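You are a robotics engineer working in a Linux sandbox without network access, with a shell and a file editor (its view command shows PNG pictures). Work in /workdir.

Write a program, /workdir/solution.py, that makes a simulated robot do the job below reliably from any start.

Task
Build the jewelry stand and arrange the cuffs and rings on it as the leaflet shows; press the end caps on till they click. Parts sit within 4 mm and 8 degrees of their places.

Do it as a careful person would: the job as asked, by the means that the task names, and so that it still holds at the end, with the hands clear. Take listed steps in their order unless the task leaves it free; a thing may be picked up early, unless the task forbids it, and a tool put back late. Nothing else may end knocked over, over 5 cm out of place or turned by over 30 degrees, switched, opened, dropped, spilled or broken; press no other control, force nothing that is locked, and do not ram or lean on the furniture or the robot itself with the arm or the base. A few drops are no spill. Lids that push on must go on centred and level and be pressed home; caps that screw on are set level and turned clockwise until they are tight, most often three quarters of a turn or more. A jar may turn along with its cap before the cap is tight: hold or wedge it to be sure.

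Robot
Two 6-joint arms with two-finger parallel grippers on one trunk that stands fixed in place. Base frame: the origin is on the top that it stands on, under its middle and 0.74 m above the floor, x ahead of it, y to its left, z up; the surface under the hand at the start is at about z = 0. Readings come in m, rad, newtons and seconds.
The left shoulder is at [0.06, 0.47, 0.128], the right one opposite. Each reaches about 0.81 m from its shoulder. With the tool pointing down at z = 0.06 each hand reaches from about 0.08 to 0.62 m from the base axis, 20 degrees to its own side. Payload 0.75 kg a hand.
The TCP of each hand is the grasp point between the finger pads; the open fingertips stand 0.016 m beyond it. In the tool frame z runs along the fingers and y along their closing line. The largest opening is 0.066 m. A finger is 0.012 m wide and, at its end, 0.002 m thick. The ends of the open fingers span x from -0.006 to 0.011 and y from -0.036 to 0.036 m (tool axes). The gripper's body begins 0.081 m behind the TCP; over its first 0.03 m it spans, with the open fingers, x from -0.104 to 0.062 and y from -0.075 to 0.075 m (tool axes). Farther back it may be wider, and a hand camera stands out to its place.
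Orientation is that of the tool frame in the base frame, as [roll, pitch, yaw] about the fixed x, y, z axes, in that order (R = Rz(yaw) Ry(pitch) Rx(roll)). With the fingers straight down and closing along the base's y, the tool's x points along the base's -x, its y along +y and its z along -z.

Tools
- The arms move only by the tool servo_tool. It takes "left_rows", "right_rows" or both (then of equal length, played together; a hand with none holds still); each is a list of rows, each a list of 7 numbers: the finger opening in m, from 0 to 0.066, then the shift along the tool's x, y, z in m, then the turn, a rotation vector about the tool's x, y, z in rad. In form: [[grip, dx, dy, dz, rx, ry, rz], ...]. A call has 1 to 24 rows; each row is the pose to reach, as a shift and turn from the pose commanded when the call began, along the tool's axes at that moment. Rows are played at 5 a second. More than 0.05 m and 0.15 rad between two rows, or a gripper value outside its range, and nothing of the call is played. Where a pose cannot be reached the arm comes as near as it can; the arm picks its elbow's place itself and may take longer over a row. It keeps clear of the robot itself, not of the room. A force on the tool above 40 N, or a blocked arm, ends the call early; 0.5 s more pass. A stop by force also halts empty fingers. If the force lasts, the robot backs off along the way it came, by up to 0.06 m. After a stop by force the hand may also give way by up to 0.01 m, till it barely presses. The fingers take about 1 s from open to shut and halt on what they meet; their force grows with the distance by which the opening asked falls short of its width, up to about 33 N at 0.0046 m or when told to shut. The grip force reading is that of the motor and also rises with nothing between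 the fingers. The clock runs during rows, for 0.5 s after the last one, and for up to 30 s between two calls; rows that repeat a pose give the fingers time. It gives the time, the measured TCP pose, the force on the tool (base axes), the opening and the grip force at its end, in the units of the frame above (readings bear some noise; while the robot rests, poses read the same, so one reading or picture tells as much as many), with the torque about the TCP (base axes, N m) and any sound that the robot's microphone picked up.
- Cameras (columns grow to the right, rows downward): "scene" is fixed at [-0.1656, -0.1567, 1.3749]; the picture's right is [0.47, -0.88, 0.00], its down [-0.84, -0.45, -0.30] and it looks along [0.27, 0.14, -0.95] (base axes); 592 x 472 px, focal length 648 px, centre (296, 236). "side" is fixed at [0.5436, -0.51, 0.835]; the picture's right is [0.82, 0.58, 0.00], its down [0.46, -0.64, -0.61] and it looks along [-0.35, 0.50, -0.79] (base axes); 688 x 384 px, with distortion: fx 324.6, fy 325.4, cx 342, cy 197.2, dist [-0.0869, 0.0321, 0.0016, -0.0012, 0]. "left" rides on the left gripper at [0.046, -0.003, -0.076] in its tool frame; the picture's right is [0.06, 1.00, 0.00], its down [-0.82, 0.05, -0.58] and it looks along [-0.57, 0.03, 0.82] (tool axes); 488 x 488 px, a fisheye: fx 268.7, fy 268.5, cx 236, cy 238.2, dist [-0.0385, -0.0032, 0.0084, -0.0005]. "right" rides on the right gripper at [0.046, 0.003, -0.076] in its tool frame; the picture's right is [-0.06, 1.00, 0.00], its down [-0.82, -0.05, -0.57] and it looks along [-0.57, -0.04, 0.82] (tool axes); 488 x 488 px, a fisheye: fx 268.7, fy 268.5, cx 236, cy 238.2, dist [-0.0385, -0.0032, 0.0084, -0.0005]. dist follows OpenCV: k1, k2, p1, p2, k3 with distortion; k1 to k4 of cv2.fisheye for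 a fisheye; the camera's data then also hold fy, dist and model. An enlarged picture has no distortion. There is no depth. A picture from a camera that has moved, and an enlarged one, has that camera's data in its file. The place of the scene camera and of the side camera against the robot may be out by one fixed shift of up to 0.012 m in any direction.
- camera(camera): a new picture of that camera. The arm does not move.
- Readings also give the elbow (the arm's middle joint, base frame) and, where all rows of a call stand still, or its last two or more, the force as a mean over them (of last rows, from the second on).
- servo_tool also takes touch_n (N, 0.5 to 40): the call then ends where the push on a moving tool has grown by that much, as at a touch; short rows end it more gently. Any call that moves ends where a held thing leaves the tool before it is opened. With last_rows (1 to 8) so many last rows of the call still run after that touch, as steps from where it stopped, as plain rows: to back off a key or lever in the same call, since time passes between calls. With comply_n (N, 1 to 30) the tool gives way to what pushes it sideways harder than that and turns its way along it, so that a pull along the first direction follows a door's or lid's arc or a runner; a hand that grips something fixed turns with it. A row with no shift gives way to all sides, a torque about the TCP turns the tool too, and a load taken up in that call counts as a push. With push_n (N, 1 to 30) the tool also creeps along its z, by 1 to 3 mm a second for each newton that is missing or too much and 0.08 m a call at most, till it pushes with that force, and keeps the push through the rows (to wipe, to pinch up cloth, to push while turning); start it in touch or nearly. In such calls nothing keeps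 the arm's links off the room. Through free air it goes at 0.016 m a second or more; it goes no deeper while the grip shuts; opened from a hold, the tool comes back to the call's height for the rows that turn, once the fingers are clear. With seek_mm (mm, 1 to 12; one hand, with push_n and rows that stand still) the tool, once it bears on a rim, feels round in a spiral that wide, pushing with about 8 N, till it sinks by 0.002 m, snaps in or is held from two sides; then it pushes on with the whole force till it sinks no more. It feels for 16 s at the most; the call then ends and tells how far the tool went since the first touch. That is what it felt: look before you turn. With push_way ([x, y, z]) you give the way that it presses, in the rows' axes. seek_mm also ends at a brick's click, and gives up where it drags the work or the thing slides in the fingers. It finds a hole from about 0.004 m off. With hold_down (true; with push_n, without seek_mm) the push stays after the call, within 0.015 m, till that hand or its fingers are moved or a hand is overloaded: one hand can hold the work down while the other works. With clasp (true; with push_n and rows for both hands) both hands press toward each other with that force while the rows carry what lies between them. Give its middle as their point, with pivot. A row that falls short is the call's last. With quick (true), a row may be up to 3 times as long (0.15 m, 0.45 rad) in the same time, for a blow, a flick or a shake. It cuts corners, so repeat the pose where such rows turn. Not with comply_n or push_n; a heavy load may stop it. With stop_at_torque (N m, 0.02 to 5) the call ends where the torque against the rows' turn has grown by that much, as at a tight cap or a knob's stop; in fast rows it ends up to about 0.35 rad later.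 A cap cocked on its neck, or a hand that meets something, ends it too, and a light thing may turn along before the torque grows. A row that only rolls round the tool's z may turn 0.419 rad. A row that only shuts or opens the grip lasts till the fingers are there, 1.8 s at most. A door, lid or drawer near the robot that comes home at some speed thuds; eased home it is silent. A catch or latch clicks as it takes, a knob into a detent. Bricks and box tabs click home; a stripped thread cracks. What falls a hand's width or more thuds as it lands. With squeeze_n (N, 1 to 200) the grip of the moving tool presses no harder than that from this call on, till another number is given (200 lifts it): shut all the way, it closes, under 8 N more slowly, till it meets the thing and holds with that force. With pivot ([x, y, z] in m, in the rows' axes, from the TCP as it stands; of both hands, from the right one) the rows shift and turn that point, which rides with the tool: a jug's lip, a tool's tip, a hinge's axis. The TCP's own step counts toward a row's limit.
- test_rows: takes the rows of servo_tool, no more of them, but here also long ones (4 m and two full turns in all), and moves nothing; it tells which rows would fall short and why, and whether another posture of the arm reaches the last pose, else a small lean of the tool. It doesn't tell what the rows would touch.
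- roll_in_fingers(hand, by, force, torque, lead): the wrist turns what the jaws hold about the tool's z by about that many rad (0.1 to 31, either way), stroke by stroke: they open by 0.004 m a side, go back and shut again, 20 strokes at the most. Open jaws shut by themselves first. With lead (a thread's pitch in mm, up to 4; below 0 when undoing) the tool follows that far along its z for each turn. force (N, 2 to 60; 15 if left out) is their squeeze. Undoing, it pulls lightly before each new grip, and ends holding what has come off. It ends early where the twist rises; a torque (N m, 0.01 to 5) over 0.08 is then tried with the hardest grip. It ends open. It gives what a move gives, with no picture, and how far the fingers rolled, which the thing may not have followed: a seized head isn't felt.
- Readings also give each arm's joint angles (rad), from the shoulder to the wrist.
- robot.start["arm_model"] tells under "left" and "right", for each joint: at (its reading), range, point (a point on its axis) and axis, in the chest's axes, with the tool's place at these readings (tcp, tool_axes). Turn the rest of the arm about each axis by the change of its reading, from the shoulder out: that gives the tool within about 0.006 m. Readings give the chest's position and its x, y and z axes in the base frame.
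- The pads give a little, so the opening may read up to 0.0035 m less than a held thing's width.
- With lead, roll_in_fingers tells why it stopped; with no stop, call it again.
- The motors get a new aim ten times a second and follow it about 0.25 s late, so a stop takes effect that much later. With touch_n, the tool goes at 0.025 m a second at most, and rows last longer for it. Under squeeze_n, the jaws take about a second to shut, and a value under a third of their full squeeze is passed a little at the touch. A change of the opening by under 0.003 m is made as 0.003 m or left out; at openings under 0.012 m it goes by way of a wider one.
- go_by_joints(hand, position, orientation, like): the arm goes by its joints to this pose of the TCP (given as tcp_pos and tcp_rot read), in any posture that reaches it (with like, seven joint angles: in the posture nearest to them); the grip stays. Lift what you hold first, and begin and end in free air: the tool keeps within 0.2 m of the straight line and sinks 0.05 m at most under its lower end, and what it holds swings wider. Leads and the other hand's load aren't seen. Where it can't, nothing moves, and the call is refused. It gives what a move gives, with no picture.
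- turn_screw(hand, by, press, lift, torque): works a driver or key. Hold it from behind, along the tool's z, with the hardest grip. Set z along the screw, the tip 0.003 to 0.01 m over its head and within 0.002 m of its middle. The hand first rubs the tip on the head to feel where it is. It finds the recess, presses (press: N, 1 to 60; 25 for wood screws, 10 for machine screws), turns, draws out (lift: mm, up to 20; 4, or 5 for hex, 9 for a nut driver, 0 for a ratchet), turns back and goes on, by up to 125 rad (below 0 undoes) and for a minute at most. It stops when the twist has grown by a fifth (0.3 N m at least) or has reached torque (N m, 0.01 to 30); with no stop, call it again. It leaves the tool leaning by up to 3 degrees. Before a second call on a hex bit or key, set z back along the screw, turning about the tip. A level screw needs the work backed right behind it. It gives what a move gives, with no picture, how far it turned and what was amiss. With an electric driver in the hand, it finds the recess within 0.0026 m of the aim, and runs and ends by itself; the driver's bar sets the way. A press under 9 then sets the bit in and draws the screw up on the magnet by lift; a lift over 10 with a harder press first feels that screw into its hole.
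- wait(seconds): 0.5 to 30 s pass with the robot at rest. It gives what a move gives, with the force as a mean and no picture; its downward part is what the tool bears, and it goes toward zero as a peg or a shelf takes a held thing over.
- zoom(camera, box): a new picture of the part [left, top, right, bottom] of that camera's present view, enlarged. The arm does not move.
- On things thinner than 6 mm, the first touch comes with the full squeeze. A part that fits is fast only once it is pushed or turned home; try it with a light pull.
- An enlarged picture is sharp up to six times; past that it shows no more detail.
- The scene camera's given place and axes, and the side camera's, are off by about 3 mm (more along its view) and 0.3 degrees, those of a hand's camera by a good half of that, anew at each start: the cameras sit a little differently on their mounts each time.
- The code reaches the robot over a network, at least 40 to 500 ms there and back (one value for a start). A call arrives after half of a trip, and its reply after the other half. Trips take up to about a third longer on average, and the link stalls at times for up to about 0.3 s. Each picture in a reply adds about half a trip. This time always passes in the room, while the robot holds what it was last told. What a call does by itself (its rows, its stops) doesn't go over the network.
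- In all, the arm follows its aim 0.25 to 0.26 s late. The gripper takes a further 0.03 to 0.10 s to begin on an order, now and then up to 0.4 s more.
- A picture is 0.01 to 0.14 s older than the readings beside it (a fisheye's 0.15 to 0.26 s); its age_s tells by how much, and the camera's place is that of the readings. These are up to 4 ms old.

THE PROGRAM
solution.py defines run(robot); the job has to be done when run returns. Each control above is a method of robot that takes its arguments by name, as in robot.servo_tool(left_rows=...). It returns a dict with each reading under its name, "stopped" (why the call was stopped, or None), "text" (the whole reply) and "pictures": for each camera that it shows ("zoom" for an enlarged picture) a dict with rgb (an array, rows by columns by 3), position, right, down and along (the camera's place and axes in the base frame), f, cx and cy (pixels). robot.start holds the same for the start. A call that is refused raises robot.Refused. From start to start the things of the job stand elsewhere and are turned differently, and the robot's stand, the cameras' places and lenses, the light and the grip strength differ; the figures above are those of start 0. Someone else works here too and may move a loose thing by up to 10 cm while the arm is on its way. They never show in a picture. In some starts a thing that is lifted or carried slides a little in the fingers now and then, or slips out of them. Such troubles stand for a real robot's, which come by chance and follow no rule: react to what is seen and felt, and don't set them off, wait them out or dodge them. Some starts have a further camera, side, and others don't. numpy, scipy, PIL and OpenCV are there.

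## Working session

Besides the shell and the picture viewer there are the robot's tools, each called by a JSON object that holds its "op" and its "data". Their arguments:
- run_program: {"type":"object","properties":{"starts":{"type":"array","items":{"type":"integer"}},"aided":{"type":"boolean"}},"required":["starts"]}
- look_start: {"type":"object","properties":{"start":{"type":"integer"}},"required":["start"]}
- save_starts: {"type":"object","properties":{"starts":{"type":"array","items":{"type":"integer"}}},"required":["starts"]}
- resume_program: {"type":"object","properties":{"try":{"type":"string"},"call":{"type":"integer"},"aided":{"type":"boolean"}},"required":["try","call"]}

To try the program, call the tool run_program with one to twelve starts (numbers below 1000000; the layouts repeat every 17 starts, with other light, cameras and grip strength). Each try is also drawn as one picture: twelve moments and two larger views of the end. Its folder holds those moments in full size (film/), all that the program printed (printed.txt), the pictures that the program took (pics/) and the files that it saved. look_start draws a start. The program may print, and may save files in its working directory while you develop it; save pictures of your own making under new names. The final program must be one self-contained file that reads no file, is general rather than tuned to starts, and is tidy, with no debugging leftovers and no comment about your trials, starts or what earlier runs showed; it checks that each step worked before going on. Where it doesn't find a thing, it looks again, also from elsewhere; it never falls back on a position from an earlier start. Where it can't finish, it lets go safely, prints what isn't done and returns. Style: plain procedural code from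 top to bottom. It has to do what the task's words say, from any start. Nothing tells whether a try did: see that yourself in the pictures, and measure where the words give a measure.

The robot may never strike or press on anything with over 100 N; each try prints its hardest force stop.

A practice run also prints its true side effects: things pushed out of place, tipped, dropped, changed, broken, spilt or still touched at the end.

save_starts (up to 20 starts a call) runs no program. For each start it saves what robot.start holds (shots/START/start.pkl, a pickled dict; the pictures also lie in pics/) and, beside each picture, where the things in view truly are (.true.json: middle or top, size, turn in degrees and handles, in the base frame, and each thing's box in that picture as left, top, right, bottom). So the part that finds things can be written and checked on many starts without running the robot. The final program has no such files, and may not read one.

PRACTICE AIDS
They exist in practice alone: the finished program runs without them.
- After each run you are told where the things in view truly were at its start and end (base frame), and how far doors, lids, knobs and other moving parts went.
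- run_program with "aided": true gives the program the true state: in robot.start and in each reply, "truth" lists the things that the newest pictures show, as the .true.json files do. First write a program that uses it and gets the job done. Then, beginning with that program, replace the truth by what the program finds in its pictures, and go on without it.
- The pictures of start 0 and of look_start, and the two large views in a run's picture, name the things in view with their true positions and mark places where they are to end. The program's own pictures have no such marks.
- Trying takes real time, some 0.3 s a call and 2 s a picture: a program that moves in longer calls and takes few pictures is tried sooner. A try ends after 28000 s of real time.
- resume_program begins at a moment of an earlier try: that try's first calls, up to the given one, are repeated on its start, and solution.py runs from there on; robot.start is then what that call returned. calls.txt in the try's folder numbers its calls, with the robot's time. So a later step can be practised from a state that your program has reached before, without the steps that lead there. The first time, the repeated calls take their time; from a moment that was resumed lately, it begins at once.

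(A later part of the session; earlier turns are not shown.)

```bash
cd /workdir && cat src/c_vision.py
```

```text
# ----------------------------------------------------------------------------------------- vision

LYING = spread((1, 1, 0.4), (0.7, 0.7, 2.5))
LEVEL = spread((1, 1, 0.1), (0.2, 0.2, 2.5))
SEATED = spread((0.8, 0.8, 0.3), (0.6, 0.6, 2))
LOOSE = spread((3, 3, 2), 4)
ROLLS = np.arange(-40, 41) * DEG


def make_view(picture, T):
    """A picture prepared for measuring, taken by a camera at pose T."""
    rgb = picture["rgb"].astype(np.float32)
    view = dict(T=T, doubt=spread(0.2, 0.02), f=np.array([picture["f"], picture.get("fy", picture["f"])]), rgb=rgb,
                centre=np.array([picture["cx"], picture["cy"]]) - 0.5,
                fisheye=picture["dist"] if picture.get("model") == "fisheye" else None,
                tone=cv2.GaussianBlur(np.sqrt(rgb + 10), (0, 0), 0.7), free=np.zeros(rgb.shape[:2], np.uint8))
    view["free"][2:-2, 2:-2] = 1
    if view["fisheye"] is not None:
        rows, columns = np.indices(rgb.shape[:2])
        view["free"] &= np.hypot(columns - view["centre"][0], rows - view["centre"][1]) < 0.94 * picture["f"]
    view["level"] = mat_brightness(view)
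    return view


def camera_pose(picture):
    axes = np.column_stack([picture["right"], picture["down"], picture["along"]])
    return pose(picture["position"], Rotation.from_matrix(axes).as_matrix())


def project(view, points):
    d = (points - view["T"][:3, 3]) @ view["T"][:3, :3]
    if view["fisheye"] is None:
        return d[..., :2] / np.maximum(d[..., 2:], MM) * view["f"] + view["centre"]
    r = norm(d[..., :2], axis=-1, keepdims=True) + 1e-12
    angle = np.minimum(np.arctan2(r, d[..., 2:]), 1.5)
    angle = angle * np.polyval([*view["fisheye"][::-1], 1], angle ** 2)
    return d[..., :2] * angle / r * view["f"] + view["centre"]


def pixel_size(view, point):
    """Metres that a pixel spans at this point."""
    ray = point - view["T"][:3, 3]
    return (norm(ray) if view["fisheye"] is not None else ray @ view["T"][:3, 2]) / view["f"][0]


def sample(image, pixels, mode=cv2.INTER_LINEAR):
    grid = pixels.astype(np.float32).reshape(len(pixels), -1, 2)
    return cv2.remap(image, grid, None, mode).reshape(pixels.shape[:-1] + image.shape[2:])


def in_view(view, points):
    return sample(view["free"], project(view, points), cv2.INTER_NEAREST) > 0 if len(points) else np.zeros(0, bool)


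def cover(view, image, points, rim=1):
    """Clears the pixels that the convex hull of some points takes up."""
    corners = cv2.convexHull(np.clip(project(view, points), -9000, 9000).astype(np.int32))
    cv2.fillConvexPoly(image, corners, 0)
    cv2.polylines(image, [corners], True, 0, rim)


def edge_frames(view, points, along):
    """For bits of edge: their pixels, tangents and lengths, and how a shift moves each across itself."""
    pixels = project(view, points)
    slopes = np.stack([(project(view, points + 1e-5 * axis) - pixels) / 1e-5 for axis in np.eye(3)], 1)
    spans = (slopes * along[..., None]).sum(1)
    return pixels, unit(spans), norm(spans, axis=1), dot(slopes, (unit(spans)[:, ::-1] * [-1, 1])[:, None])


def contrast_across(view, pixels, tangents, reach):
    scan = pixels[:, None] + np.arange(-reach - 1, reach + 2)[:, None] * (tangents[:, ::-1] * [-1, 1])[:, None]
    tone = sum(sample(view["tone"], scan + shift * tangents[:, None]) for shift in (-1.5, 0, 1.5)) / 3
    free = sample(view["free"], scan, cv2.INTER_NEAREST)
    return norm(tone[:, 2:] - tone[:, :-2], axis=2) * free[:, 2:] * free[:, :-2]


def nearest_edges(contrast, expected, width):
    """For each profile, the offset of the best edge near the expected one, and its weight (0 to 1)."""
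    before, here, after = contrast[:, :-2], contrast[:, 1:-1], contrast[:, 2:]
    peak = (here > before) & (here >= after) & (before > 0) & (after > 0)
    offsets = np.arange(here.shape[1]) - here.shape[1] // 2
    offsets = offsets + peak * 0.5 * (before - after) / np.minimum(before - 2 * here + after, -1e-9)
    weights = peak * here ** 2 / (here ** 2 + 0.6) * np.exp(-0.5 * ((offsets - expected[:, None]) / width) ** 2)
    best = np.arange(len(here)), weights.argmax(1)
    return offsets[best], weights[best]


def fit(view, shape, guess, covariance, blockers=()):
    """Moves a shape from the guess till its edges lie on those of the picture.

    Gives the pose, its covariance, the share of its visible edges that were found (support), that share
    in the direction where it is least (weakest), and the length of the visible edges.
    """
    T, stiffness, reach = guess, inv(covariance), None
    while reach != 4:
        points, along, _ = outline(shape, T, view["T"][:3, 3], blockers)
        seen = in_view(view, points)
        if seen.sum() < 8:
            return dict(pose=guess, covariance=covariance, support=0.0, weakest=0.0, length=0.0)
        pixels, tangents, spans, slopes = edge_frames(view, points[seen], along[seen])
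        J = np.c_[slopes, np.cross(points[seen] - T[:3, 3], slopes)]
        spans = spans / np.maximum(np.maximum(1 - cdist(pixels, pixels) / 4, 0) @ np.minimum(spans, 4) / 4, 1)
        shares = np.minimum(spans, 6) / np.minimum(spans, 6).sum()
        reach = max(4, int(reach / 2.5)) if reach else int(np.clip(3 * np.sqrt(dot(J @ covariance, J) @ shares), 5, 60))
        contrast = contrast_across(view, pixels, tangents, reach)
        back, step = step_to(T, guess), np.zeros(6)
        if reach > 5:
            reward = cv2.GaussianBlur(contrast ** 2 / (contrast ** 2 + 1.5), (0, 1), reach / 14)
            cloud = inv(stiffness + J.T @ (J * shares[:, None]) * 9 / reach ** 2)
            for _ in range(7):
                trials = np.r_[[step], RANDOM.multivariate_normal(step, cloud, 500, method="cholesky")]
                offsets = np.clip(np.rint(trials @ J.T).astype(int) + reach, 0, 2 * reach)
                scores = 60 * reward[np.arange(len(J)), offsets] @ shares
                best = trials[np.argsort(dot((trials - back) @ stiffness, trials - back) / 2 - scores)[:20]]
                step, cloud = best[0], 0.3 * cloud + 0.9 * np.cov(best.T)
        trust = shares * min(300, spans.sum() / 2)
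        for width in (2.0, 1.5, 1.0, 1.0):
            offsets, weights = nearest_edges(contrast, J @ step, width)
            information = stiffness + J.T @ (J * (trust * weights)[:, None])
            step = np.linalg.solve(information, stiffness @ back + J.T @ (trust * weights * offsets))
        T = moved(T, step)
    sectors = shares * (tangents @ rot(2, np.arange(8) * np.pi / 8)[:, :2, 0].T).T ** 6
    return dict(pose=T, covariance=inv(information), support=weights @ shares,
                weakest=((sectors @ weights + 0.02 * weights @ shares) / (sectors.sum(1) + 0.02)).min(),
                length=spans.sum() * pixel_size(view, T[:3, 3]))


def onto_level(view, pixels, height):
    """Where the rays of pixels meet a level plane."""
    d = (np.asarray(pixels, float) - view["centre"]) / view["f"]
    if view["fisheye"] is not None:
        r = angle = norm(d, axis=-1, keepdims=True) + 1e-9
        for _ in range(4):
            angle = r / np.polyval([*view["fisheye"][::-1], 1], angle ** 2)
        d = d * np.tan(np.minimum(angle, 1.5)) / r
    rays = np.concatenate([d, np.ones_like(d[..., :1])], -1) @ view["T"][:3, :3].T
    return view["T"][:3, 3] + rays * (height - view["T"][2, 3]) / np.minimum(rays[..., 2:], -1e-6)


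def mat_brightness(view):
    """How bright the mat is, or would be, in this picture."""
    rows, columns = np.nonzero(view["free"][::12, ::12])
    places = onto_level(view, np.c_[columns, rows] * 12, 5 * MM)
    height = ground_height(places)
    ratios = view["rgb"][rows * 12, columns * 12].mean(1) / np.where(height > 0, 1, 2.3)
    near = (height < 10 * MM) & (places[:, 0] < 0.12) & (places[:, 0] > -0.4) & (np.abs(places[:, 1]) < 0.5)
    return np.median(ratios[near]) if near.sum() > 20 else 75.0


def likeness(rgb, colour, level):
    """How well each pixel matches a colour (0 to 1); level is the brightness of the mat."""
    path, width, (low, high) = COLOURS[colour]
    log = np.log(rgb + 12)
    hue = np.stack([log[..., 0] - log[..., 1], (log[..., 0] + log[..., 1]) / 2 - log[..., 2]], -1)
    squares = []
    for a, b in zip(np.float32(path[:-1]), np.float32(path[1:])):
        share = np.clip((hue - a) @ (b - a) / ((b - a) @ (b - a)), 0, 1)
        squares.append(((hue - a - share[..., None] * (b - a)) ** 2).sum(-1))
    bright = rgb.mean(-1) / level + 0.01
    off = np.log(np.clip(bright, low, high) / bright) / 0.2
    match = np.exp(-0.5 * (np.min(squares, 0) / width ** 2 + off ** 2))
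    return np.maximum(match, 0.6 * (rgb[..., 1] > 240)) if colour in ("gold", "silver") else match


def edge_maps(tone):
    """For eight directions of the normal: how surely an edge runs there (0 to 1)."""
    gx, gy = cv2.Sobel(tone, -1, 1, 0) / 4, cv2.Sobel(tone, -1, 0, 1) / 4
    xx, xy, yy = dot(gx, gx), dot(gx, gy), dot(gy, gy)
    maps = []
    for angle in np.arange(8) * np.pi / 8:
        excess = np.maximum((xx - yy) * np.cos(2 * angle) + 2 * xy * np.sin(2 * angle), 0)
        maps.append(cv2.GaussianBlur(excess ** 2 / ((excess + 1.5) * (xx + yy + 0.01)), (0, 0), 1.0))
    return np.array(maps, np.float32)


def edge_bins(view, points, along):
    spans = project(view, points + along / 2) - project(view, points - along / 2)
    return np.rint(np.arctan2(spans[:, 0], -spans[:, 1]) * 8 / np.pi).astype(int) % 8, norm(spans, axis=1)


def skin_and_margin(view, shape, T, points, outward, blockers=()):
    """Pixels on the shape, and pixels just outside its silhouette."""
    eye, rim = view["T"][:3, 3], norm(outward, axis=1) > 0
    skin = apply(T, shape["skin"])
    skin = skin[(dot(shape["skin_normals"] @ T[:3, :3].T, unit(eye - skin)) > 0.2) & unhidden(skin, eye, blockers)]
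    rays = unit(points[rim] - eye)
    away = unit(outward[rim] - rays * dot(rays, outward[rim])[:, None])
    return project(view, skin), project(view, points[rim] + 2.5 * MM * away)


def sweep(view, part, centre, span):
    """Tries every way that the part can lie within span of a place; gives the best ways and poses."""
    shape, eye = part["shape"], view["T"][:3, 3]
    cell = max(0.7 * MM, shape["radius"] / 40)
    scale = max(1.0, cell / pixel_size(view, centre))
    slide = int(span / pixel_size(view, centre) / scale) + 1
    half = slide + int(1.5 * shape["radius"] / pixel_size(view, centre) / scale) + 6
    middle = project(view, centre)
    size = int(round(2 * half * scale))
    grid = middle + (np.indices((size, size)).transpose(2, 1, 0) + 0.5 - size / 2)
    rgb, free = [cv2.resize(sample(view[key], grid).astype(np.float32), (2 * half, 2 * half),
                            interpolation=cv2.INTER_AREA) for key in ("rgb", "free")]
    free = cv2.erode(free, np.ones((5, 5))) > 0.99
    maps = np.r_[edge_maps(np.sqrt(rgb + 10)), [likeness(rgb, part["colour"], view["level"])]] * free
    windows = np.lib.stride_tricks.sliding_window_view(maps.astype(np.float32), (2 * slide, 2 * slide), (1, 2))

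    def gather(layers, pixels):
        index = np.clip(np.rint((pixels - middle) / scale).astype(int) + half - slide, 0, 2 * (half - slide))
        return windows[layers, index[:, 1], index[:, 0]].mean(0) if len(index) else 0

    found = []
    for way, (R, turn, pitch) in enumerate(part["lies"]):
        for heading in np.arange(0, turn, pitch) * DEG:
            T = set_down(shape, pose(centre, rot(2, heading) @ R), ground_height(centre))
            T[:3, 3] = onto_level(view, middle, T[2, 3])
            points, along, outward = outline(shape, T, eye)
            bins, spans = edge_bins(view, points, along)
            weights = np.cumsum(spans * np.where(norm(outward, axis=1) > 0, 1, 0.5))
            pick = np.searchsorted(weights, (np.arange(70) + 0.5) / 70 * weights[-1])
            skin, margin = skin_and_margin(view, shape, T, points[pick], outward[pick])
            score = gather(bins[pick], project(view, points[pick]))
            score = score + 0.4 * gather(8, skin[:30]) - 0.25 * gather(8, margin[::2])
            row, column = np.unravel_index(score.argmax(), score.shape)
            T[:3, 3] = onto_level(view, middle + (np.array([column, row]) + 0.5 - slide) * scale, T[2, 3])
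            found.append((score.max(), way, T))
    found.sort(key=lambda entry: -entry[0])
    ways = [entry[1] for entry in found]
    return [(way, T) for rank, (score, way, T) in enumerate(found)
            if (rank < 2 or way not in ways[:rank]) and score > 0.75 * found[0][0]]


def refit(view, part, guess, slack, blockers):
    """A fit with its merit (how sure it is, 0 to 1) and its gain (how much of the picture it explains)."""
    shape = part["shape"]
    result = fit(view, shape, guess, slack + carried(view["doubt"], guess[:3, 3]), blockers)
    points, _, outward = outline(shape, result["pose"], view["T"][:3, 3], blockers)
    matches = []
    for pixels in skin_and_margin(view, shape, result["pose"], points, outward, blockers):
        pixels = pixels[sample(view["free"], pixels, cv2.INTER_NEAREST) > 0] if len(pixels) else pixels
        matches.append(likeness(sample(view["rgb"], pixels), part["colour"], view["level"]).mean()
                       if len(pixels) else 0.0)
    colour = 0.3 + 0.7 * matches[0] - 0.2 * matches[1]
    support = (result["support"] + result["weakest"]) / 2
    shown = in_view(view, points).sum() / max(len(points), 1)
    return dict(result, merit=support * colour * shown * result["length"] / (result["length"] + shape["radius"]),
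                gain=(support - 0.3) * np.sqrt(result["length"]) * colour)


def fits_lying(view, part, T, blockers):
    """Fits of a part that lies near T: one for each way in which it may rest on the steps of the ground."""
    shape, guesses, results = part["shape"], [], []
    heights = np.unique(ground_height(apply(T, shape["points"] * 1.2)))

    def resting(T, guess, inset):
        for _ in range(2):
            guess[:3, 3] = onto_level(view, project(view, T[:3, 3]), guess[2, 3])
            guess = settled(shape, guess, inset * MM) if inset else guess
        return guess

    for height, inset in [(height, inset) for inset in (0, 1, -2)[:2 * len(heights) - 1] for height in heights]:
        guess = resting(T, set_down(shape, T, height), inset)
        if all(np.abs(guess - other)[2] @ [1, 1, 1, 30] > 0.06 for other in guesses):
            guesses.append(guess)
            result = refit(view, part, guess, spread((2, 2, 0.4), (0.6, 0.6, 6)), blockers)
            if inset:
                result = refit(view, part, resting(result["pose"], result["pose"].copy(), inset), LYING, blockers)
            foot = apply(result["pose"], shape["points"])
            if inset or np.abs((foot[:, 2] - ground_height(foot, 3 * MM)).min()) < 3 * MM or len(heights) == 1:
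                results.append(result)
    return results


def roll_evidence(view, T, blockers):
    """For each of ROLLS: how well the view agrees that the rim of a hanging cuff ends where it then would."""
    eye, angles, evidence = view["T"][:3, 3], np.arange(91, 180, 2) * DEG, 0 * ROLLS
    axis = T[:3, 0] * np.sign(T[1, 0])
    slant = unit(eye - T[:3, 3]) @ axis
    for side in (1, -1) if abs(slant) > 0.25 else ():
        spokes = np.outer(np.sin(angles), side * np.cross(axis, Z)) + np.outer(np.cos(angles), Z)
        for radius in CUFF_RADII:
            points = T[:3, 3] + (np.sign(slant) * CUFF_WIDTH / 2 * axis + radius * spokes) * MM
            pixels, tangents, spans, _ = edge_frames(view, points, np.gradient(points, axis=0))
            weights = nearest_edges(contrast_across(view, pixels, tangents, 6), 0 * angles, 2)[1]
            gains = (weights - 0.35) * spans * in_view(view, points) * unhidden(points, eye, blockers)
            evidence += np.interp(CUFF_ARC * DEG + side * ROLLS, angles + DEG, np.cumsum(gains))
    return evidence * pixel_size(view, T[:3, 3]) / MM


def unexplained_edges(view, known):
    """Edge strength all over the picture, without the fixture and the parts that are known."""
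    tone = view["tone"]
    strength = dot(*[cv2.Sobel(tone, -1, 1, 0) / 4] * 2) + dot(*[cv2.Sobel(tone, -1, 0, 1) / 4] * 2)
    strength = strength / (strength + 3) * cv2.erode(view["free"], np.ones((5, 5)))
    pixels = np.indices(strength[::4, ::4].shape).transpose(1, 2, 0)[..., ::-1] * 4
    places = onto_level(view, pixels, 15 * MM)
    rims = np.min([np.abs(distance((T, size * [1, 1, 9]), places)) for T, size in GROUND], 0) < 9 * MM
    weight = np.where(rims | (ground_height(places) > 20 * MM), 0.4, 1.0)
    strength *= cv2.resize(weight, strength.shape[::-1], interpolation=cv2.INTER_NEAREST)
    for part in known:
        cover(view, strength, apply(part["pose"], part["shape"]["points"] * 1.05), 5)
    return strength


def is_taken(part, T, others):
    """Whether another part lies at T."""
    points = apply(T, part["shape"]["points"][::5])
    return any((distance(obstacle, points) < 0.5 * MM).mean() > 0.2 for other in others for obstacle in hull(other))


def odds(part, T):
    """How readily a pose is believed: less where a find came to nothing, or where only a fall would leave it."""
    letdowns = sum(norm(T[:3, 3] - place) < 10 * MM for place in part["ruled out"])
    upside_down = T[2, 2] < -0.7 and part["kind"] not in ("bar", "ring")
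    return 0.7 ** (letdowns + (upside_down and not part["fallen"]))


def search(view, parts, least):
    """Looks all over a picture for the parts whose pose isn't known, and notes those of enough merit."""
    known = [part for part in parts if part["pose"] is not None]
    edges = unexplained_edges(view, known)
    small = cv2.resize(view["rgb"], None, fx=0.5, fy=0.5, interpolation=cv2.INTER_AREA)
    for part in [part for part in parts if part["pose"] is None]:
        radius, blockers = part["shape"]["radius"], blockers_of(known)
        results = [refit(view, part, T, SEATED, blockers) for T in part["pockets"] if not is_taken(part, T, known)]
        results = [dict(result, gain=2 * result["gain"]) for result in results]
        match = likeness(small, part["colour"], view["level"])
        evidence = match * cv2.resize(cv2.dilate(edges, np.ones((3, 3))), match.shape[::-1])
        size = radius / pixel_size(view, onto_level(view, np.array(edges.shape[::-1]) / 2, 0)) / 2
        evidence = cv2.GaussianBlur(evidence, (0, 0), 0.6 * size)
        strongest = evidence.max()
        for _ in range(14):
            row, column = np.unravel_index(evidence.argmax(), evidence.shape)
            if evidence[row, column] <= strongest * (0.7 if any(r["merit"] > 0.45 for r in results) else 0.12):
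                break
            cv2.circle(evidence, (int(column), int(row)), int(1.3 * size) + 1, 0, -1)
            centre = onto_level(view, [2 * column + 0.5, 2 * row + 0.5], 9 * MM + min(radius / 2, 20 * MM))
            for way, T in sweep(view, part, centre, 0.8 * radius + 3 * MM):
                for result in fits_lying(view, part, T, blockers):
                    belief = odds(part, result["pose"]) * (0.75 if ground_height(result["pose"][:3, 3]) > 20 * MM else 1)
                    if not is_taken(part, result["pose"], known):
                        results.append(dict(result, merit=result["merit"] * belief,
                                            gain=result["gain"] * belief * (0.85 if way else 1)))
        enough = max([least] + [0.7 * result["merit"] for result in results])
        results = [result for result in results if result["merit"] > enough]
        if results:
            best = max(results, key=lambda result: result["gain"])
            part.update(pose=best["pose"], merit=best["merit"])
            known.append(part)
            cover(view, edges, apply(part["pose"], part["shape"]["points"] * 1.05), 5)


def stitch(whole, zooms, T):
    """One large view from enlarged pictures of the same fixed camera."""
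    scale = np.median([zoom["f"] for zoom in zooms]) / whole["f"]
    base = cv2.resize(whole["rgb"].astype(np.float32), None, fx=scale, fy=scale, interpolation=cv2.INTER_LINEAR)
    total, weight = base * 1e-3, np.full(base.shape[:2], 1e-3, np.float32)
    for zoom in zooms:
        k = scale * whole["f"] / zoom["f"]
        shift = [scale * whole[c] - 0.5 - k * (zoom[c] - 0.5) for c in ("cx", "cy")]
        rows, columns = np.indices(zoom["rgb"].shape[:2])
        inset = np.minimum(np.minimum(rows, rows[::-1]), np.minimum(columns, columns[:, ::-1]))
        layers = np.dstack([zoom["rgb"], np.minimum(inset, 20)]).astype(np.float32)
        layers = cv2.warpAffine(layers, np.c_[k * np.eye(2), shift], base.shape[1::-1], flags=cv2.INTER_LINEAR)
        inner = layers[..., 3] > 10
        total += layers[..., :3] * layers[..., 3:] * (base[inner].mean(0) / layers[inner][:, :3].mean(0))
        weight += layers[..., 3]
    x, y, width, height = cv2.boundingRect((weight > 0.5).astype(np.uint8))
    box = np.s_[y:y + height, x:x + width]
    return make_view(dict(rgb=np.minimum(total / weight[..., None], 255)[box], f=scale * whole["f"],
                          cx=scale * whole["cx"] - x, cy=scale * whole["cy"] - y), T)
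```

```bash
cd /workdir && cat src/d_arm.py src/e_plan.py
```

```text
# --------------------------------------------------------------------------------------- the arms

class Setback(Exception):
    """A step went wrong in a way that calls for a new look and a new try."""


SHOULDERS = dict(left=at(60, 470, 128), right=at(60, -470, 128))
TRUNK = [solid(0, 0, 15, (50, 15)), solid(-40, 0, 300, (28, 300), rot(1, -8 * DEG)),
         solid(60, 470, 60, (105, 60)), solid(60, -470, 60, (105, 60))]
READING_SIGNS = dict(left=np.array([-1, 1, 1, -1, 1, -1]), right=np.ones(6))
UPPER_ARM, FOREARM, HAND = np.array([0.05955, 0, 0.3]), 0.3, 0.1997
LOWEST, HIGHEST = np.array([-3.0, -1.7, 0.42, -3.0, 0.14, -3.0]), np.array([3.0, 1.19, 3.05, 3.0, 2.17, 3.0])
WIDE_OPEN = 66 * MM

# How a joint trails its command: by a sag and, against its way, by a band of friction. Both are
# given at no load (rad) and for each N m. STILL is the least change that a reading shows for sure.
SAG = np.array([(0, -2.5, 0, 0, 2, 0), (0, -2.1, -3.2, -8, -8, 0)]) * 1e-3
BAND = np.array([(5.5, 4, 9, 2, 4, 5), (0, 1.1, 0, 0, 0, 0)]) * 1e-3
STILL = np.array([0.7, 0.7, 0.9, 2, 1.5, 3]) * 1e-3
STIFFNESS = np.array([43, 265, 227, 10, 37, 10])

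# What parts the true tool from the one that is read: the shoulder's pose, the joints' zeros, their
# give under load, and a rest that holds only near one posture.
USUAL_LOAD = np.array([0, 6, 3.5, 0, 0, 0])
REST = spread(0.9, 0.2)
ERRORS = np.diag(np.r_[np.array([9, 9, 3, 5, 5, 8, 15, 15, 40, 45, 45, 45, 0.1, 2, 15, 20, 20, 10]) ** 2 * 1e-6,
                       np.diag(REST)])

# The hand in the tool's frame: the finger on the +y side when shut, and the body.
FINGER_SLICES = [lattice((back, front, 3 + (z < -5)), (inner, outer, 2), (z, z, 1))
                 for z, back, front, inner, outer in (
                     (15.35, -1.5, 8.2, 0, 2.3), (11, -3, 9, 0.4, 4.3), (5, -5.1, 10.2, 1, 7.2),
                     (-3, -7.9, 11.8, 1.8, 10.9), (-13, -11.4, 13.7, 2.8, 15.6), (-25, -15.5, 16.1, 4, 21.3),
                     (-40, -20.2, 19.6, 5.5, 26.2), (-60, -25, 26, 7.5, 27), (-75, -21, 21, 7.5, 30))]
FINGER = np.concatenate(FINGER_SLICES[:-1])
FINGER_EDGES = [[(-2.2, 0.2, 13.45), (-19.8, 5.1, -35.3)], [(-0.1, 0, 15.35), (6.7, 0, 15.35)],
                [(8.5, 2.9, 13.85), (14.35, 15.15, -14.85)]]
BODY = np.r_[lattice((-22, 22, 3), (-75, 75, 9), (-111, -78, 2)), lattice((35, 62, 2), (-14, 14, 3), (-100, -66, 2)),
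             lattice((-104, -45, 4), (-24, 24, 3), (-150, -81, 3)), lattice((-32, 32, 2), (-35, 35, 3), (-200, -130, 3))]
BALL = np.r_[np.eye(3), -np.eye(3)]
TIPS, TIP_CORNER = np.array([(3.3, 0, 15.35), (7.4, 0, 15.35)]) * MM


def chain(q):
    """The joints' axes, a point on each, and the tool's pose, in the shoulder's frame."""
    R, axes = np.eye(3), []
    for joint, axis in enumerate((2, 1, 1, 2, 1, 2)):
        R = R @ rot(axis, q[..., joint])
        axes.append(R[..., axis])
        if joint == 1:
            elbow = R @ UPPER_ARM
    wrist = elbow + FOREARM * axes[3]
    points = np.stack([0 * elbow, 0 * elbow, elbow, wrist, wrist, wrist], -2)
    return np.stack(axes, -2), points, pose(wrist + HAND * axes[5], R)


def arm_angles(outward, upward):
    """Shoulder and elbow angles that put the wrist at this place; NaN where it is out of reach."""
    length, offset = norm(UPPER_ARM), np.arctan2(UPPER_ARM[0], UPPER_ARM[2])
    cosine = (outward ** 2 + upward ** 2 - length ** 2 - FOREARM ** 2) / (2 * length * FOREARM)
    bend = np.arccos(np.where(np.abs(cosine) < 1, cosine, np.nan))
    lean = np.arctan2(outward, upward) - np.arctan2(FOREARM * np.sin(bend), length + FOREARM * np.cos(bend))
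    return lean - offset, bend + offset


def inverse(T):
    """Joint angles for a tool pose in the shoulder's frame."""
    wrist = T[..., :3, 3] - HAND * T[..., :3, 2]
    waist = np.arctan2(wrist[..., 1], wrist[..., 0])
    shoulder, elbow = arm_angles(np.hypot(wrist[..., 0], wrist[..., 1]), wrist[..., 2])
    R = np.swapaxes(rot(2, waist) @ rot(1, shoulder + elbow), -1, -2) @ T[..., :3, :3]
    return np.stack([waist, shoulder, elbow, np.arctan2(R[..., 1, 2], R[..., 0, 2]),
                     np.arccos(np.clip(R[..., 2, 2], -1, 1)), np.arctan2(R[..., 2, 1], -R[..., 2, 0])], -1)


def loads(q):
    """The torques of the arm's own weight."""
    axes, points, T = chain(q)
    elbow, wrist = points[..., 2, :], points[..., 3, :]
    masses = (0.8, elbow / 2, 2), (0.7, (elbow + wrist) / 2, 3), (0.8, wrist + T[..., :3, :3] @ [-0.01, 0, 0.08], 6)
    return sum(dot(axes, np.cross(centre[..., None, :] - points, -9.81 * mass * Z)) * (np.arange(6) < joints)
               for mass, centre, joints in masses)


def true_tool(arm, q=None, errors=None):
    """Where the tool truly is at a reading of the joints."""
    q, e = arm["q"] if q is None else q, arm["errors"] if errors is None else errors
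    q = q + e[..., 6:12] + e[..., 12:18] * (loads(q) - USUAL_LOAD)
    return moved(moved(arm["shoulder"], e[..., :6]) @ chain(q)[2], e[..., 18:])


def joints_for(arm, T):
    """The reading of the joints at which the tool truly is at T."""
    e = arm["errors"]
    q = inverse(inv(moved(arm["shoulder"], e[:6])) @ moved(T, -e[18:])) - e[6:12]
    return q - e[12:18] * (loads(q) - USUAL_LOAD)


def fingers(opening):
    finger = FINGER + Y * opening / 2
    return finger, finger * [1, -1, 1]


def links(arm, q):
    """Points round the top of the upper arm and the forearm."""
    q = q + arm["errors"][6:12]
    points = chain(q)[1]
    line = points[..., 2:3, :] + np.linspace(0, 1, 5)[:, None] * (points[..., 3:4, :] - points[..., 2:3, :])
    corner = rot(2, q[..., 0]) @ rot(1, q[..., 1]) @ (UPPER_ARM * Z)
    around = np.concatenate([corner[..., None, :], line], -2)[..., None, :] + 42 * MM * BALL
    return apply(moved(arm["shoulder"], arm["errors"][:6]), around.reshape(q.shape[:-1] + (6 * len(BALL), 3)))


def note(arm, reply):
    """Keeps the readings of a reply."""
    hand = arm["hand"]
    T = pose(reply[hand + "_tcp_pos"], Rotation.from_euler("xyz", reply[hand + "_tcp_rot"]).as_matrix())
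    arm.update(q=inverse(inv(SHOULDERS[hand]) @ T), opening=reply[hand + "_opening"],
               force=norm(reply[hand + "_contact_force"]))
    arm["clicked"] = arm.get("clicked") or any(sound in reply["text"] for sound in ("snap", "click"))
    return reply


def go_by_joints(arm, q):
    """Moves freely to a command of the joints; after it, the commanded pose is known for sure."""
    T = SHOULDERS[arm["hand"]] @ chain(q)[2]
    note(arm, arm["robot"].go_by_joints(hand=arm["hand"], position=T[:3, 3].tolist(),
                                        orientation=Rotation.from_matrix(T[:3, :3]).as_euler("xyz").tolist(),
                                        like=np.insert(q * READING_SIGNS[arm["hand"]], 2, 0).tolist()))
    arm.update(command=q, adrift=False)


def in_rows(corners, shift, turn):
    """Joint angles along a path of corners, so close that the tool keeps to these steps."""
    rows = []
    for a, b in zip(corners[:-1], corners[1:]):
        T = chain(np.linspace(a, b, 5))[2]
        turns = Rotation.from_matrix(T[1:, :3, :3] @ np.swapaxes(T[:-1, :3, :3], 1, 2)).magnitude()
        count = 4 * max(norm(np.diff(T[:, :3, 3], axis=0), axis=1).max() / shift, turns.max() / turn)
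        rows += list(np.linspace(a, b, int(count) + 2)[1:])
    return np.array(rows)


def play(arm, commands):
    """Sends joint commands as rows."""
    commands = in_rows([arm["command"], *commands], 46 * MM, 0.14)
    for batch in np.array_split(commands, 1 + (len(commands) - 1) // 24):
        steps = inv(chain(arm["command"])[2]) @ chain(batch)[2]
        rows = np.c_[np.full(len(batch), arm["grip"]), steps[:, :3, 3], Rotation.from_matrix(steps[:, :3, :3]).as_rotvec()]
        reply = note(arm, arm["robot"].servo_tool(**{arm["hand"] + "_rows": rows.tolist()}))
        arm["command"] = batch[-1]
        if reply["stopped"]:
            arm.update(command=arm["q"], adrift=True)
            raise Setback(f"the {arm['hand']} arm was stopped: {reply['stopped']}")


def set_grip(arm, opening):
    arm["grip"] = float(np.clip(opening, 0, WIDE_OPEN))
    play(arm, [arm["command"]] * 2)


def at_rest(arm, q):
    """The command that holds the joints at q, in the middle of their bands of friction."""
    return q + SAG[0] + SAG[1] * loads(q) + arm["sag"]


def friction(arm, q):
    return (BAND[0] + BAND[1] * np.abs(loads(q))) * arm["band"]


def drive(arm, path, learn=True):
    """Runs through readings of the joints, one a row, and leads each joint by its sag and friction."""
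    if not ((path > LOWEST - 0.03) & (path < HIGHEST + 0.03)).all():
        raise Setback("a pose is out of reach")
    ways = np.clip((path - np.r_[[arm["q"]] * 3, path][:-3]) / STILL, -1, 1)
    leading = at_rest(arm, path) + ways * friction(arm, path)
    play(arm, [*leading, leading[-1], at_rest(arm, path[-1])])
    miss = path[-1] - arm["q"]
    if learn and np.abs(miss).max() > 0.03:
        arm["adrift"] = True
    elif learn:
        arm["sag"] = arm["sag"] + 0.35 * miss
        arm["band"] = np.clip(arm["band"] + 0.2 * miss * ways[-1] / friction(arm, path[-1]), 0.4, 2.5)


def glide(arm, T, learn=True):
    """Moves the tool in a straight line, and eases off at the end."""
    now = true_tool(arm)
    step = step_to(now, T)
    count = int(max(norm(step[:3]) / (9 * MM), norm(step[3:]) / 0.05)) + 1
    path = joints_for(arm, moved(now, np.sin(np.linspace(0, np.pi / 2, count + 1))[1:, None] * step))
    drive(arm, arm["q"] + (path - arm["q"] + np.pi) % (2 * np.pi) - np.pi, learn)


def align(arm, T, focus, across, upward):
    """Brings the tool to T, till a point that rides with it is within these distances of its place."""
    for _ in range(7):
        miss = apply(true_tool(arm), focus) - apply(T, focus)
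        if norm(miss[:2]) < across and abs(miss[2]) < upward and norm(step_to(true_tool(arm), T)[3:]) < DEG:
            break
        glide(arm, T)
        if arm["force"] > 13 and norm(step_to(true_tool(arm), T)[:3]) > 3 * MM:
            raise Setback(f"the {arm['hand']} hand has met something")


# --------------------------------------------------------------------------------------- planning

HOVER, MARGIN = 22 * MM, 9 * MM


def obstacles_of(cell, but=None):
    return cell["fixed"] + [obstacle for part in cell["parts"] if part is not but and part["pose"] is not None
                            for obstacle in hull(part)]


def gaps(arm, q, T, opening, obstacles, load=np.zeros((0, 3))):
    """Least distances of postures from each obstacle; they count for less the farther from the tips."""
    hand = np.concatenate([*fingers(opening), BODY, load])
    points = np.concatenate([apply(T, hand), links(arm, q)], -2)
    scales = np.r_[1 + np.maximum(TIPS[2] - hand[:, 2], 0) / (70 * MM), np.full(points.shape[-2] - len(hand), 4)]
    squares, result = dot(points, points), []
    for obstacle in obstacles:
        centre, distances = obstacle[0][:3, 3], np.full(points.shape[:-1], np.inf)
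        near = squares - 2 * points @ centre + centre @ centre < (norm(obstacle[1]) + 50 * MM) ** 2
        distances[near] = distance(obstacle, points[near])
        result.append((distances / scales).min(-1))
    return np.stack(result, -1)


def strain(q):
    """Cost of a posture: it grows near the joints' limits and as the arm stretches."""
    room = np.nan_to_num(np.minimum(q - LOWEST, HIGHEST - q))
    cost = ((np.array([0.1, 0.1, 0.3, 0.1, 0.2, 0.15]) / np.maximum(room, 1e-6)) ** 2).sum(-1) + 0.1 * q[..., 3] ** 2
    return np.where(room.min(-1) > 0.08, cost, np.inf)


def lifted(q, height, pull=0.0):
    """The posture q with the tool at least at this height over the table, and drawn in by pull."""
    _, points, T = chain(q)
    upward = points[3, 2] + max(0, height - T[2, 3] - SHOULDERS["left"][2, 3])
    outward = min(norm(points[3, :2]) - pull, np.sqrt(max(0.58, norm(points[3])) ** 2 - upward ** 2))
    shoulder, elbow = arm_angles(outward, upward)
    return np.r_[q[0], shoulder, elbow, q[3], np.clip(q[4] + q[1] + q[2] - shoulder - elbow, 0.25, 2.1), q[5]]


def travel(arm, goal):
    """Goes to a posture by the shortest route that keeps well clear of everything."""
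    if arm["adrift"]:
        arm["sag"] = np.zeros(6)
        go_by_joints(arm, at_rest(arm, arm["q"]))
    part = arm["held"]
    load = apply(part["in hand"], part["shape"]["skin"]) if part else np.zeros((0, 3))
    obstacles, routes = [solid(0, 0, 0, (900, 900, 50))] + obstacles_of(arm["cell"], part), []
    usual = [[(height, 0), (height, pull), (height, 0)]
             for height in (0.0, 0.12, 0.16, 0.2, 0.25, 0.32) for pull in (0, 0.07, 0.16)]
    for count, (first, middle, last) in enumerate([*usual, *RANDOM.uniform((0, -0.12), (0.32, 0.1), (250, 3, 2))]):
        a, b = lifted(arm["q"], *first), lifted(goal, *last)
        corners = np.array([arm["q"], a, lifted((a + b) / 2, *middle), b, goal])
        if ((corners > LOWEST - 0.03) & (corners < HIGHEST + 0.03)).all():
            path = np.r_[corners[:1], in_rows(corners, 26 * MM, 0.11)]
            gap = gaps(arm, path, true_tool(arm, path), arm["opening"], obstacles, load)
            if (gap >= np.minimum(gap[0], 0.5 * MM) - 1e-6)[:, 1:].all():
                routes.append((len(path) + (np.maximum(24 * MM - gap, 0) ** 2).sum() / (7 * MM) ** 2, path))
        if count >= len(usual) and len(routes) > 5:
            break
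    if not routes:
        raise Setback("no free route")
    path = min(routes, key=lambda route: route[0])[1]
    end = len(path) - 1
    times = np.unique(np.clip(np.r_[0.3, np.arange(0.8, end - 1), end - 0.9, end - 0.4, end - 0.1, end], 0.1, end))
    drive(arm, np.stack([np.interp(times, np.arange(end + 1), joint) for joint in path.T], 1))


def parking(arm):
    return inverse(pose((0.22, 0, 0.2), DOWN))


def park(arm):
    if np.abs(arm["q"] - parking(arm)).max() > 0.1:
        travel(arm, parking(arm))


def make_way(arm):
    for other in arm["cell"]["arms"]:
        if other is not arm:
            park(other)


def grasps_of(kind):
    """The ways to hold a kind of part: the tool's poses in the part's frame, the widths, and the costs."""
    grasps = []
    for axis, width, height, depths in kind["holds"]:
        for rank, depth in enumerate(depths):
            for pitch in np.arange(-180, 180, 10) * DEG:
                for half in HALF_TURN:
                    R = rot(2, np.pi / 2 * (axis == "x")) @ rot(1, pitch) @ DOWN @ half
                    grasps.append((pose(Z * height * MM - R @ (TIPS - Z * depth * MM), R), width * MM, 0.8 * rank))
    return [np.array(column) for column in zip(*grasps)]


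def clearing_height(part, T, tools):
    """How far tools must rise till their tips are above the part at T."""
    top = apply(T, part["shape"]["points"])[:, 2].max()
    return top + 5 * MM - (tools[..., 2, :3] @ TIPS + tools[..., 2, 3]) + 5 * MM * np.abs(tools[..., 2, 0])


def grasp_costs(arm, part, T, entry, wanted=True):
    """For each wanted grasp of the part at T: the cost of coming down to it, and the best tool pose."""
    poses, widths, _ = part["grasps"]
    tools = T @ pose(R=part["same"]) @ poses[:, None]
    tilts = np.arccos(np.clip(-tools[..., 2, 2], -1, 1))
    index = np.nonzero(np.reshape(wanted, (-1, 1)) & (tilts < 63 * DEG) & (np.abs(tools[..., 2, 1]) < 0.65))
    costs = np.full(tilts.shape, np.inf)
    if len(index[0]):
        heights = np.maximum(clearing_height(part, T, tools[index]), entry + 4 * MM) + HOVER
        stops = raised(tools[index][:, None], heights[:, None] * [0, 0.15, 0.4, 1])
        q = joints_for(arm, stops.reshape(-1, 4, 4)).reshape(-1, 4, 6)
        cost = (strain(q[:, 0]) + strain(q[:, 3])) / 2 + (tilts[index] / (40 * DEG)) ** 2 + 9 * tools[index][:, 2, 1] ** 2
        cost[np.abs(q[:, 0] - q[:, 3]).max(1) > 1] = np.inf
        obstacles = obstacles_of(arm["cell"], part) + hull(part, T)
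        for width in np.unique(widths):
            rows = np.flatnonzero((cost < 12) & (widths[index[0]] == width))
            for batch in np.array_split(rows, 1 + len(rows) // 200):
                gap = gaps(arm, q[batch], stops[batch], min(width + MARGIN, WIDE_OPEN), obstacles).min(1)
                cost[batch] += np.where(gap > 0.5 * MM, (1.6 * MM / gap) ** 2, np.inf).sum(-1)
        costs[index] = np.where(cost < 12, cost, np.inf)
    return costs.min(1), tools[np.arange(len(tools)), costs.argmin(1)]


def best_move(arm, part, taking, target):
    """The cheapest way for an arm to bring a part to a target, given the costs of taking it."""
    putting = grasp_costs(arm, part, target["pose"], target["entry"], np.isfinite(taking[0]))
    costs = taking[0] + putting[0] + part["grasps"][2]
    best = costs.argmin()
    return dict(cost=costs[best], arm=arm, part=part, target=target, take=taking[1][best], put=putting[1][best],
                width=part["grasps"][1][best])


def move_as_held(arm, targets):
    """The cheapest way to bring the held part to one of some targets, as it now sits in the fingers."""
    part = arm["held"]
    held = dict(part, grasps=(inv(part["in hand"])[None], np.array([arm["opening"]]), np.zeros(1)))
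    moves = [best_move(arm, held, (np.zeros(1), np.zeros((1, 4, 4))), target) for target in targets]
    return dict(min(moves, key=lambda move: move["cost"]), part=part)


def free_spots(cell, part):
    """Level places with room for the part, those that both arms reach best first."""
    spots = apply(cell["base"], lattice((130, 300, 18), (-250, 250, 51), (0, 0, 1)))
    spots[:, 2] = ground_height(spots) + 8 * MM
    walls = [(T, size * [1, 1, 20]) for T, size in GROUND] + obstacles_of(cell, part)[len(GROUND) + 1:]
    room = np.min([np.abs(distance(wall, spots)) for wall in walls], 0) - part["shape"]["radius"]
    costs = norm((spots - cell["base"][:3, 3] - [0.2, 0, 0])[:, :2], axis=1) + 4 * np.maximum(35 * MM - room, 0)
    chosen = []
    for spot in spots[np.argsort(costs)]:
        if len(chosen) < 3 and spot[2] < 20 * MM and all(norm(spot - other) > 60 * MM for other in chosen):
            chosen.append(spot)
    return chosen


def resting_places(cell, part):
    """Targets on the table where the part can be put down, in all the ways that it can lie."""
    for spot in free_spots(cell, part):
        for R, turn, _ in sorted(part["lies"], key=lambda lie: -lie[0][2, 2]):
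            for heading in np.arange(0, turn, 45) * DEG:
                T = set_down(part["shape"], pose(spot, rot(2, heading) @ R), ground_height(spot))
                yield dict(pose=T, entry=0.0, parents=[], seat=False)


def takings_of(cell, parts):
    """For each part and each arm, the costs of all the ways to take the part."""
    return [(arm, part, grasp_costs(arm, part, part["pose"], 0)) for part in parts for arm in cell["arms"]]


def plan(cell, parts, seat):
    """The next move toward a seat: straight there if that is easy, else to a place where it gets easier."""
    takings = takings_of(cell, parts)
    best = min((best_move(*taking, seat) for taking in takings), key=lambda move: move["cost"])
    if best["cost"] > 10:
        _, part, _ = min(takings, key=lambda taking: taking[2][0].min())
        takings = [taking for taking in takings if taking[1] is part]
        puttings = [(arm, part, grasp_costs(arm, part, seat["pose"], seat["entry"])) for arm in cell["arms"]]
        for target in resting_places(cell, part):
            move = min((best_move(*taking, target) for taking in takings), key=lambda move: move["cost"])
            if move["cost"] + 5 < best["cost"]:
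                onward = min(best_move(*putting, target)["cost"] for putting in puttings)
                move["cost"] += 2 + min(onward, 40 - 10 * nearest_alike(part, target["pose"], seat["pose"])[2, 2])
                best = min(best, move, key=lambda move: move["cost"])
            if best["cost"] < 13:
                break
    return best if np.isfinite(best["cost"]) else clearing_move(cell, part)


def clearing_move(cell, part):
    """A move that takes a close neighbour of a part away to a free spot, if there is one."""
    def gap_to(other):
        return min(distance(obstacle, apply(part["pose"], part["shape"]["skin"])).min() for obstacle in hull(other))

    others = [other for other in cell["parts"] if other is not part and other["pose"] is not None and not other["seat"]]
    for other in sorted((other for other in others if gap_to(other) < 50 * MM), key=gap_to):
        takings = takings_of(cell, [other])
        for target in resting_places(cell, other):
            move = min((best_move(*taking, target) for taking in takings), key=lambda move: move["cost"])
            if np.isfinite(move["cost"]):
                return move
    return None


def vantages(arm, point, ahead, aside=0.05):
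    """Postures that have a point this far ahead of the hand and in its camera's sight, all round the tool's axis."""
    outward = np.arctan2(*(point - arm["shoulder"][:3, 3])[1::-1])
    R = rot(2, outward) @ rot(1, -np.array([5, 20, 35])[:, None] * DEG) @ ROUND[::2] @ DOWN
    T = pose(point - R @ [-aside, 0, ahead], R).reshape(-1, 4, 4)
    q = joints_for(arm, T)
    q, T = q[strain(q) < 2], T[strain(q) < 2]
    q = q[gaps(arm, q, T, WIDE_OPEN, obstacles_of(arm["cell"])).min(1) > 20 * MM]
    return q[np.argsort(q[:, 5])]
```

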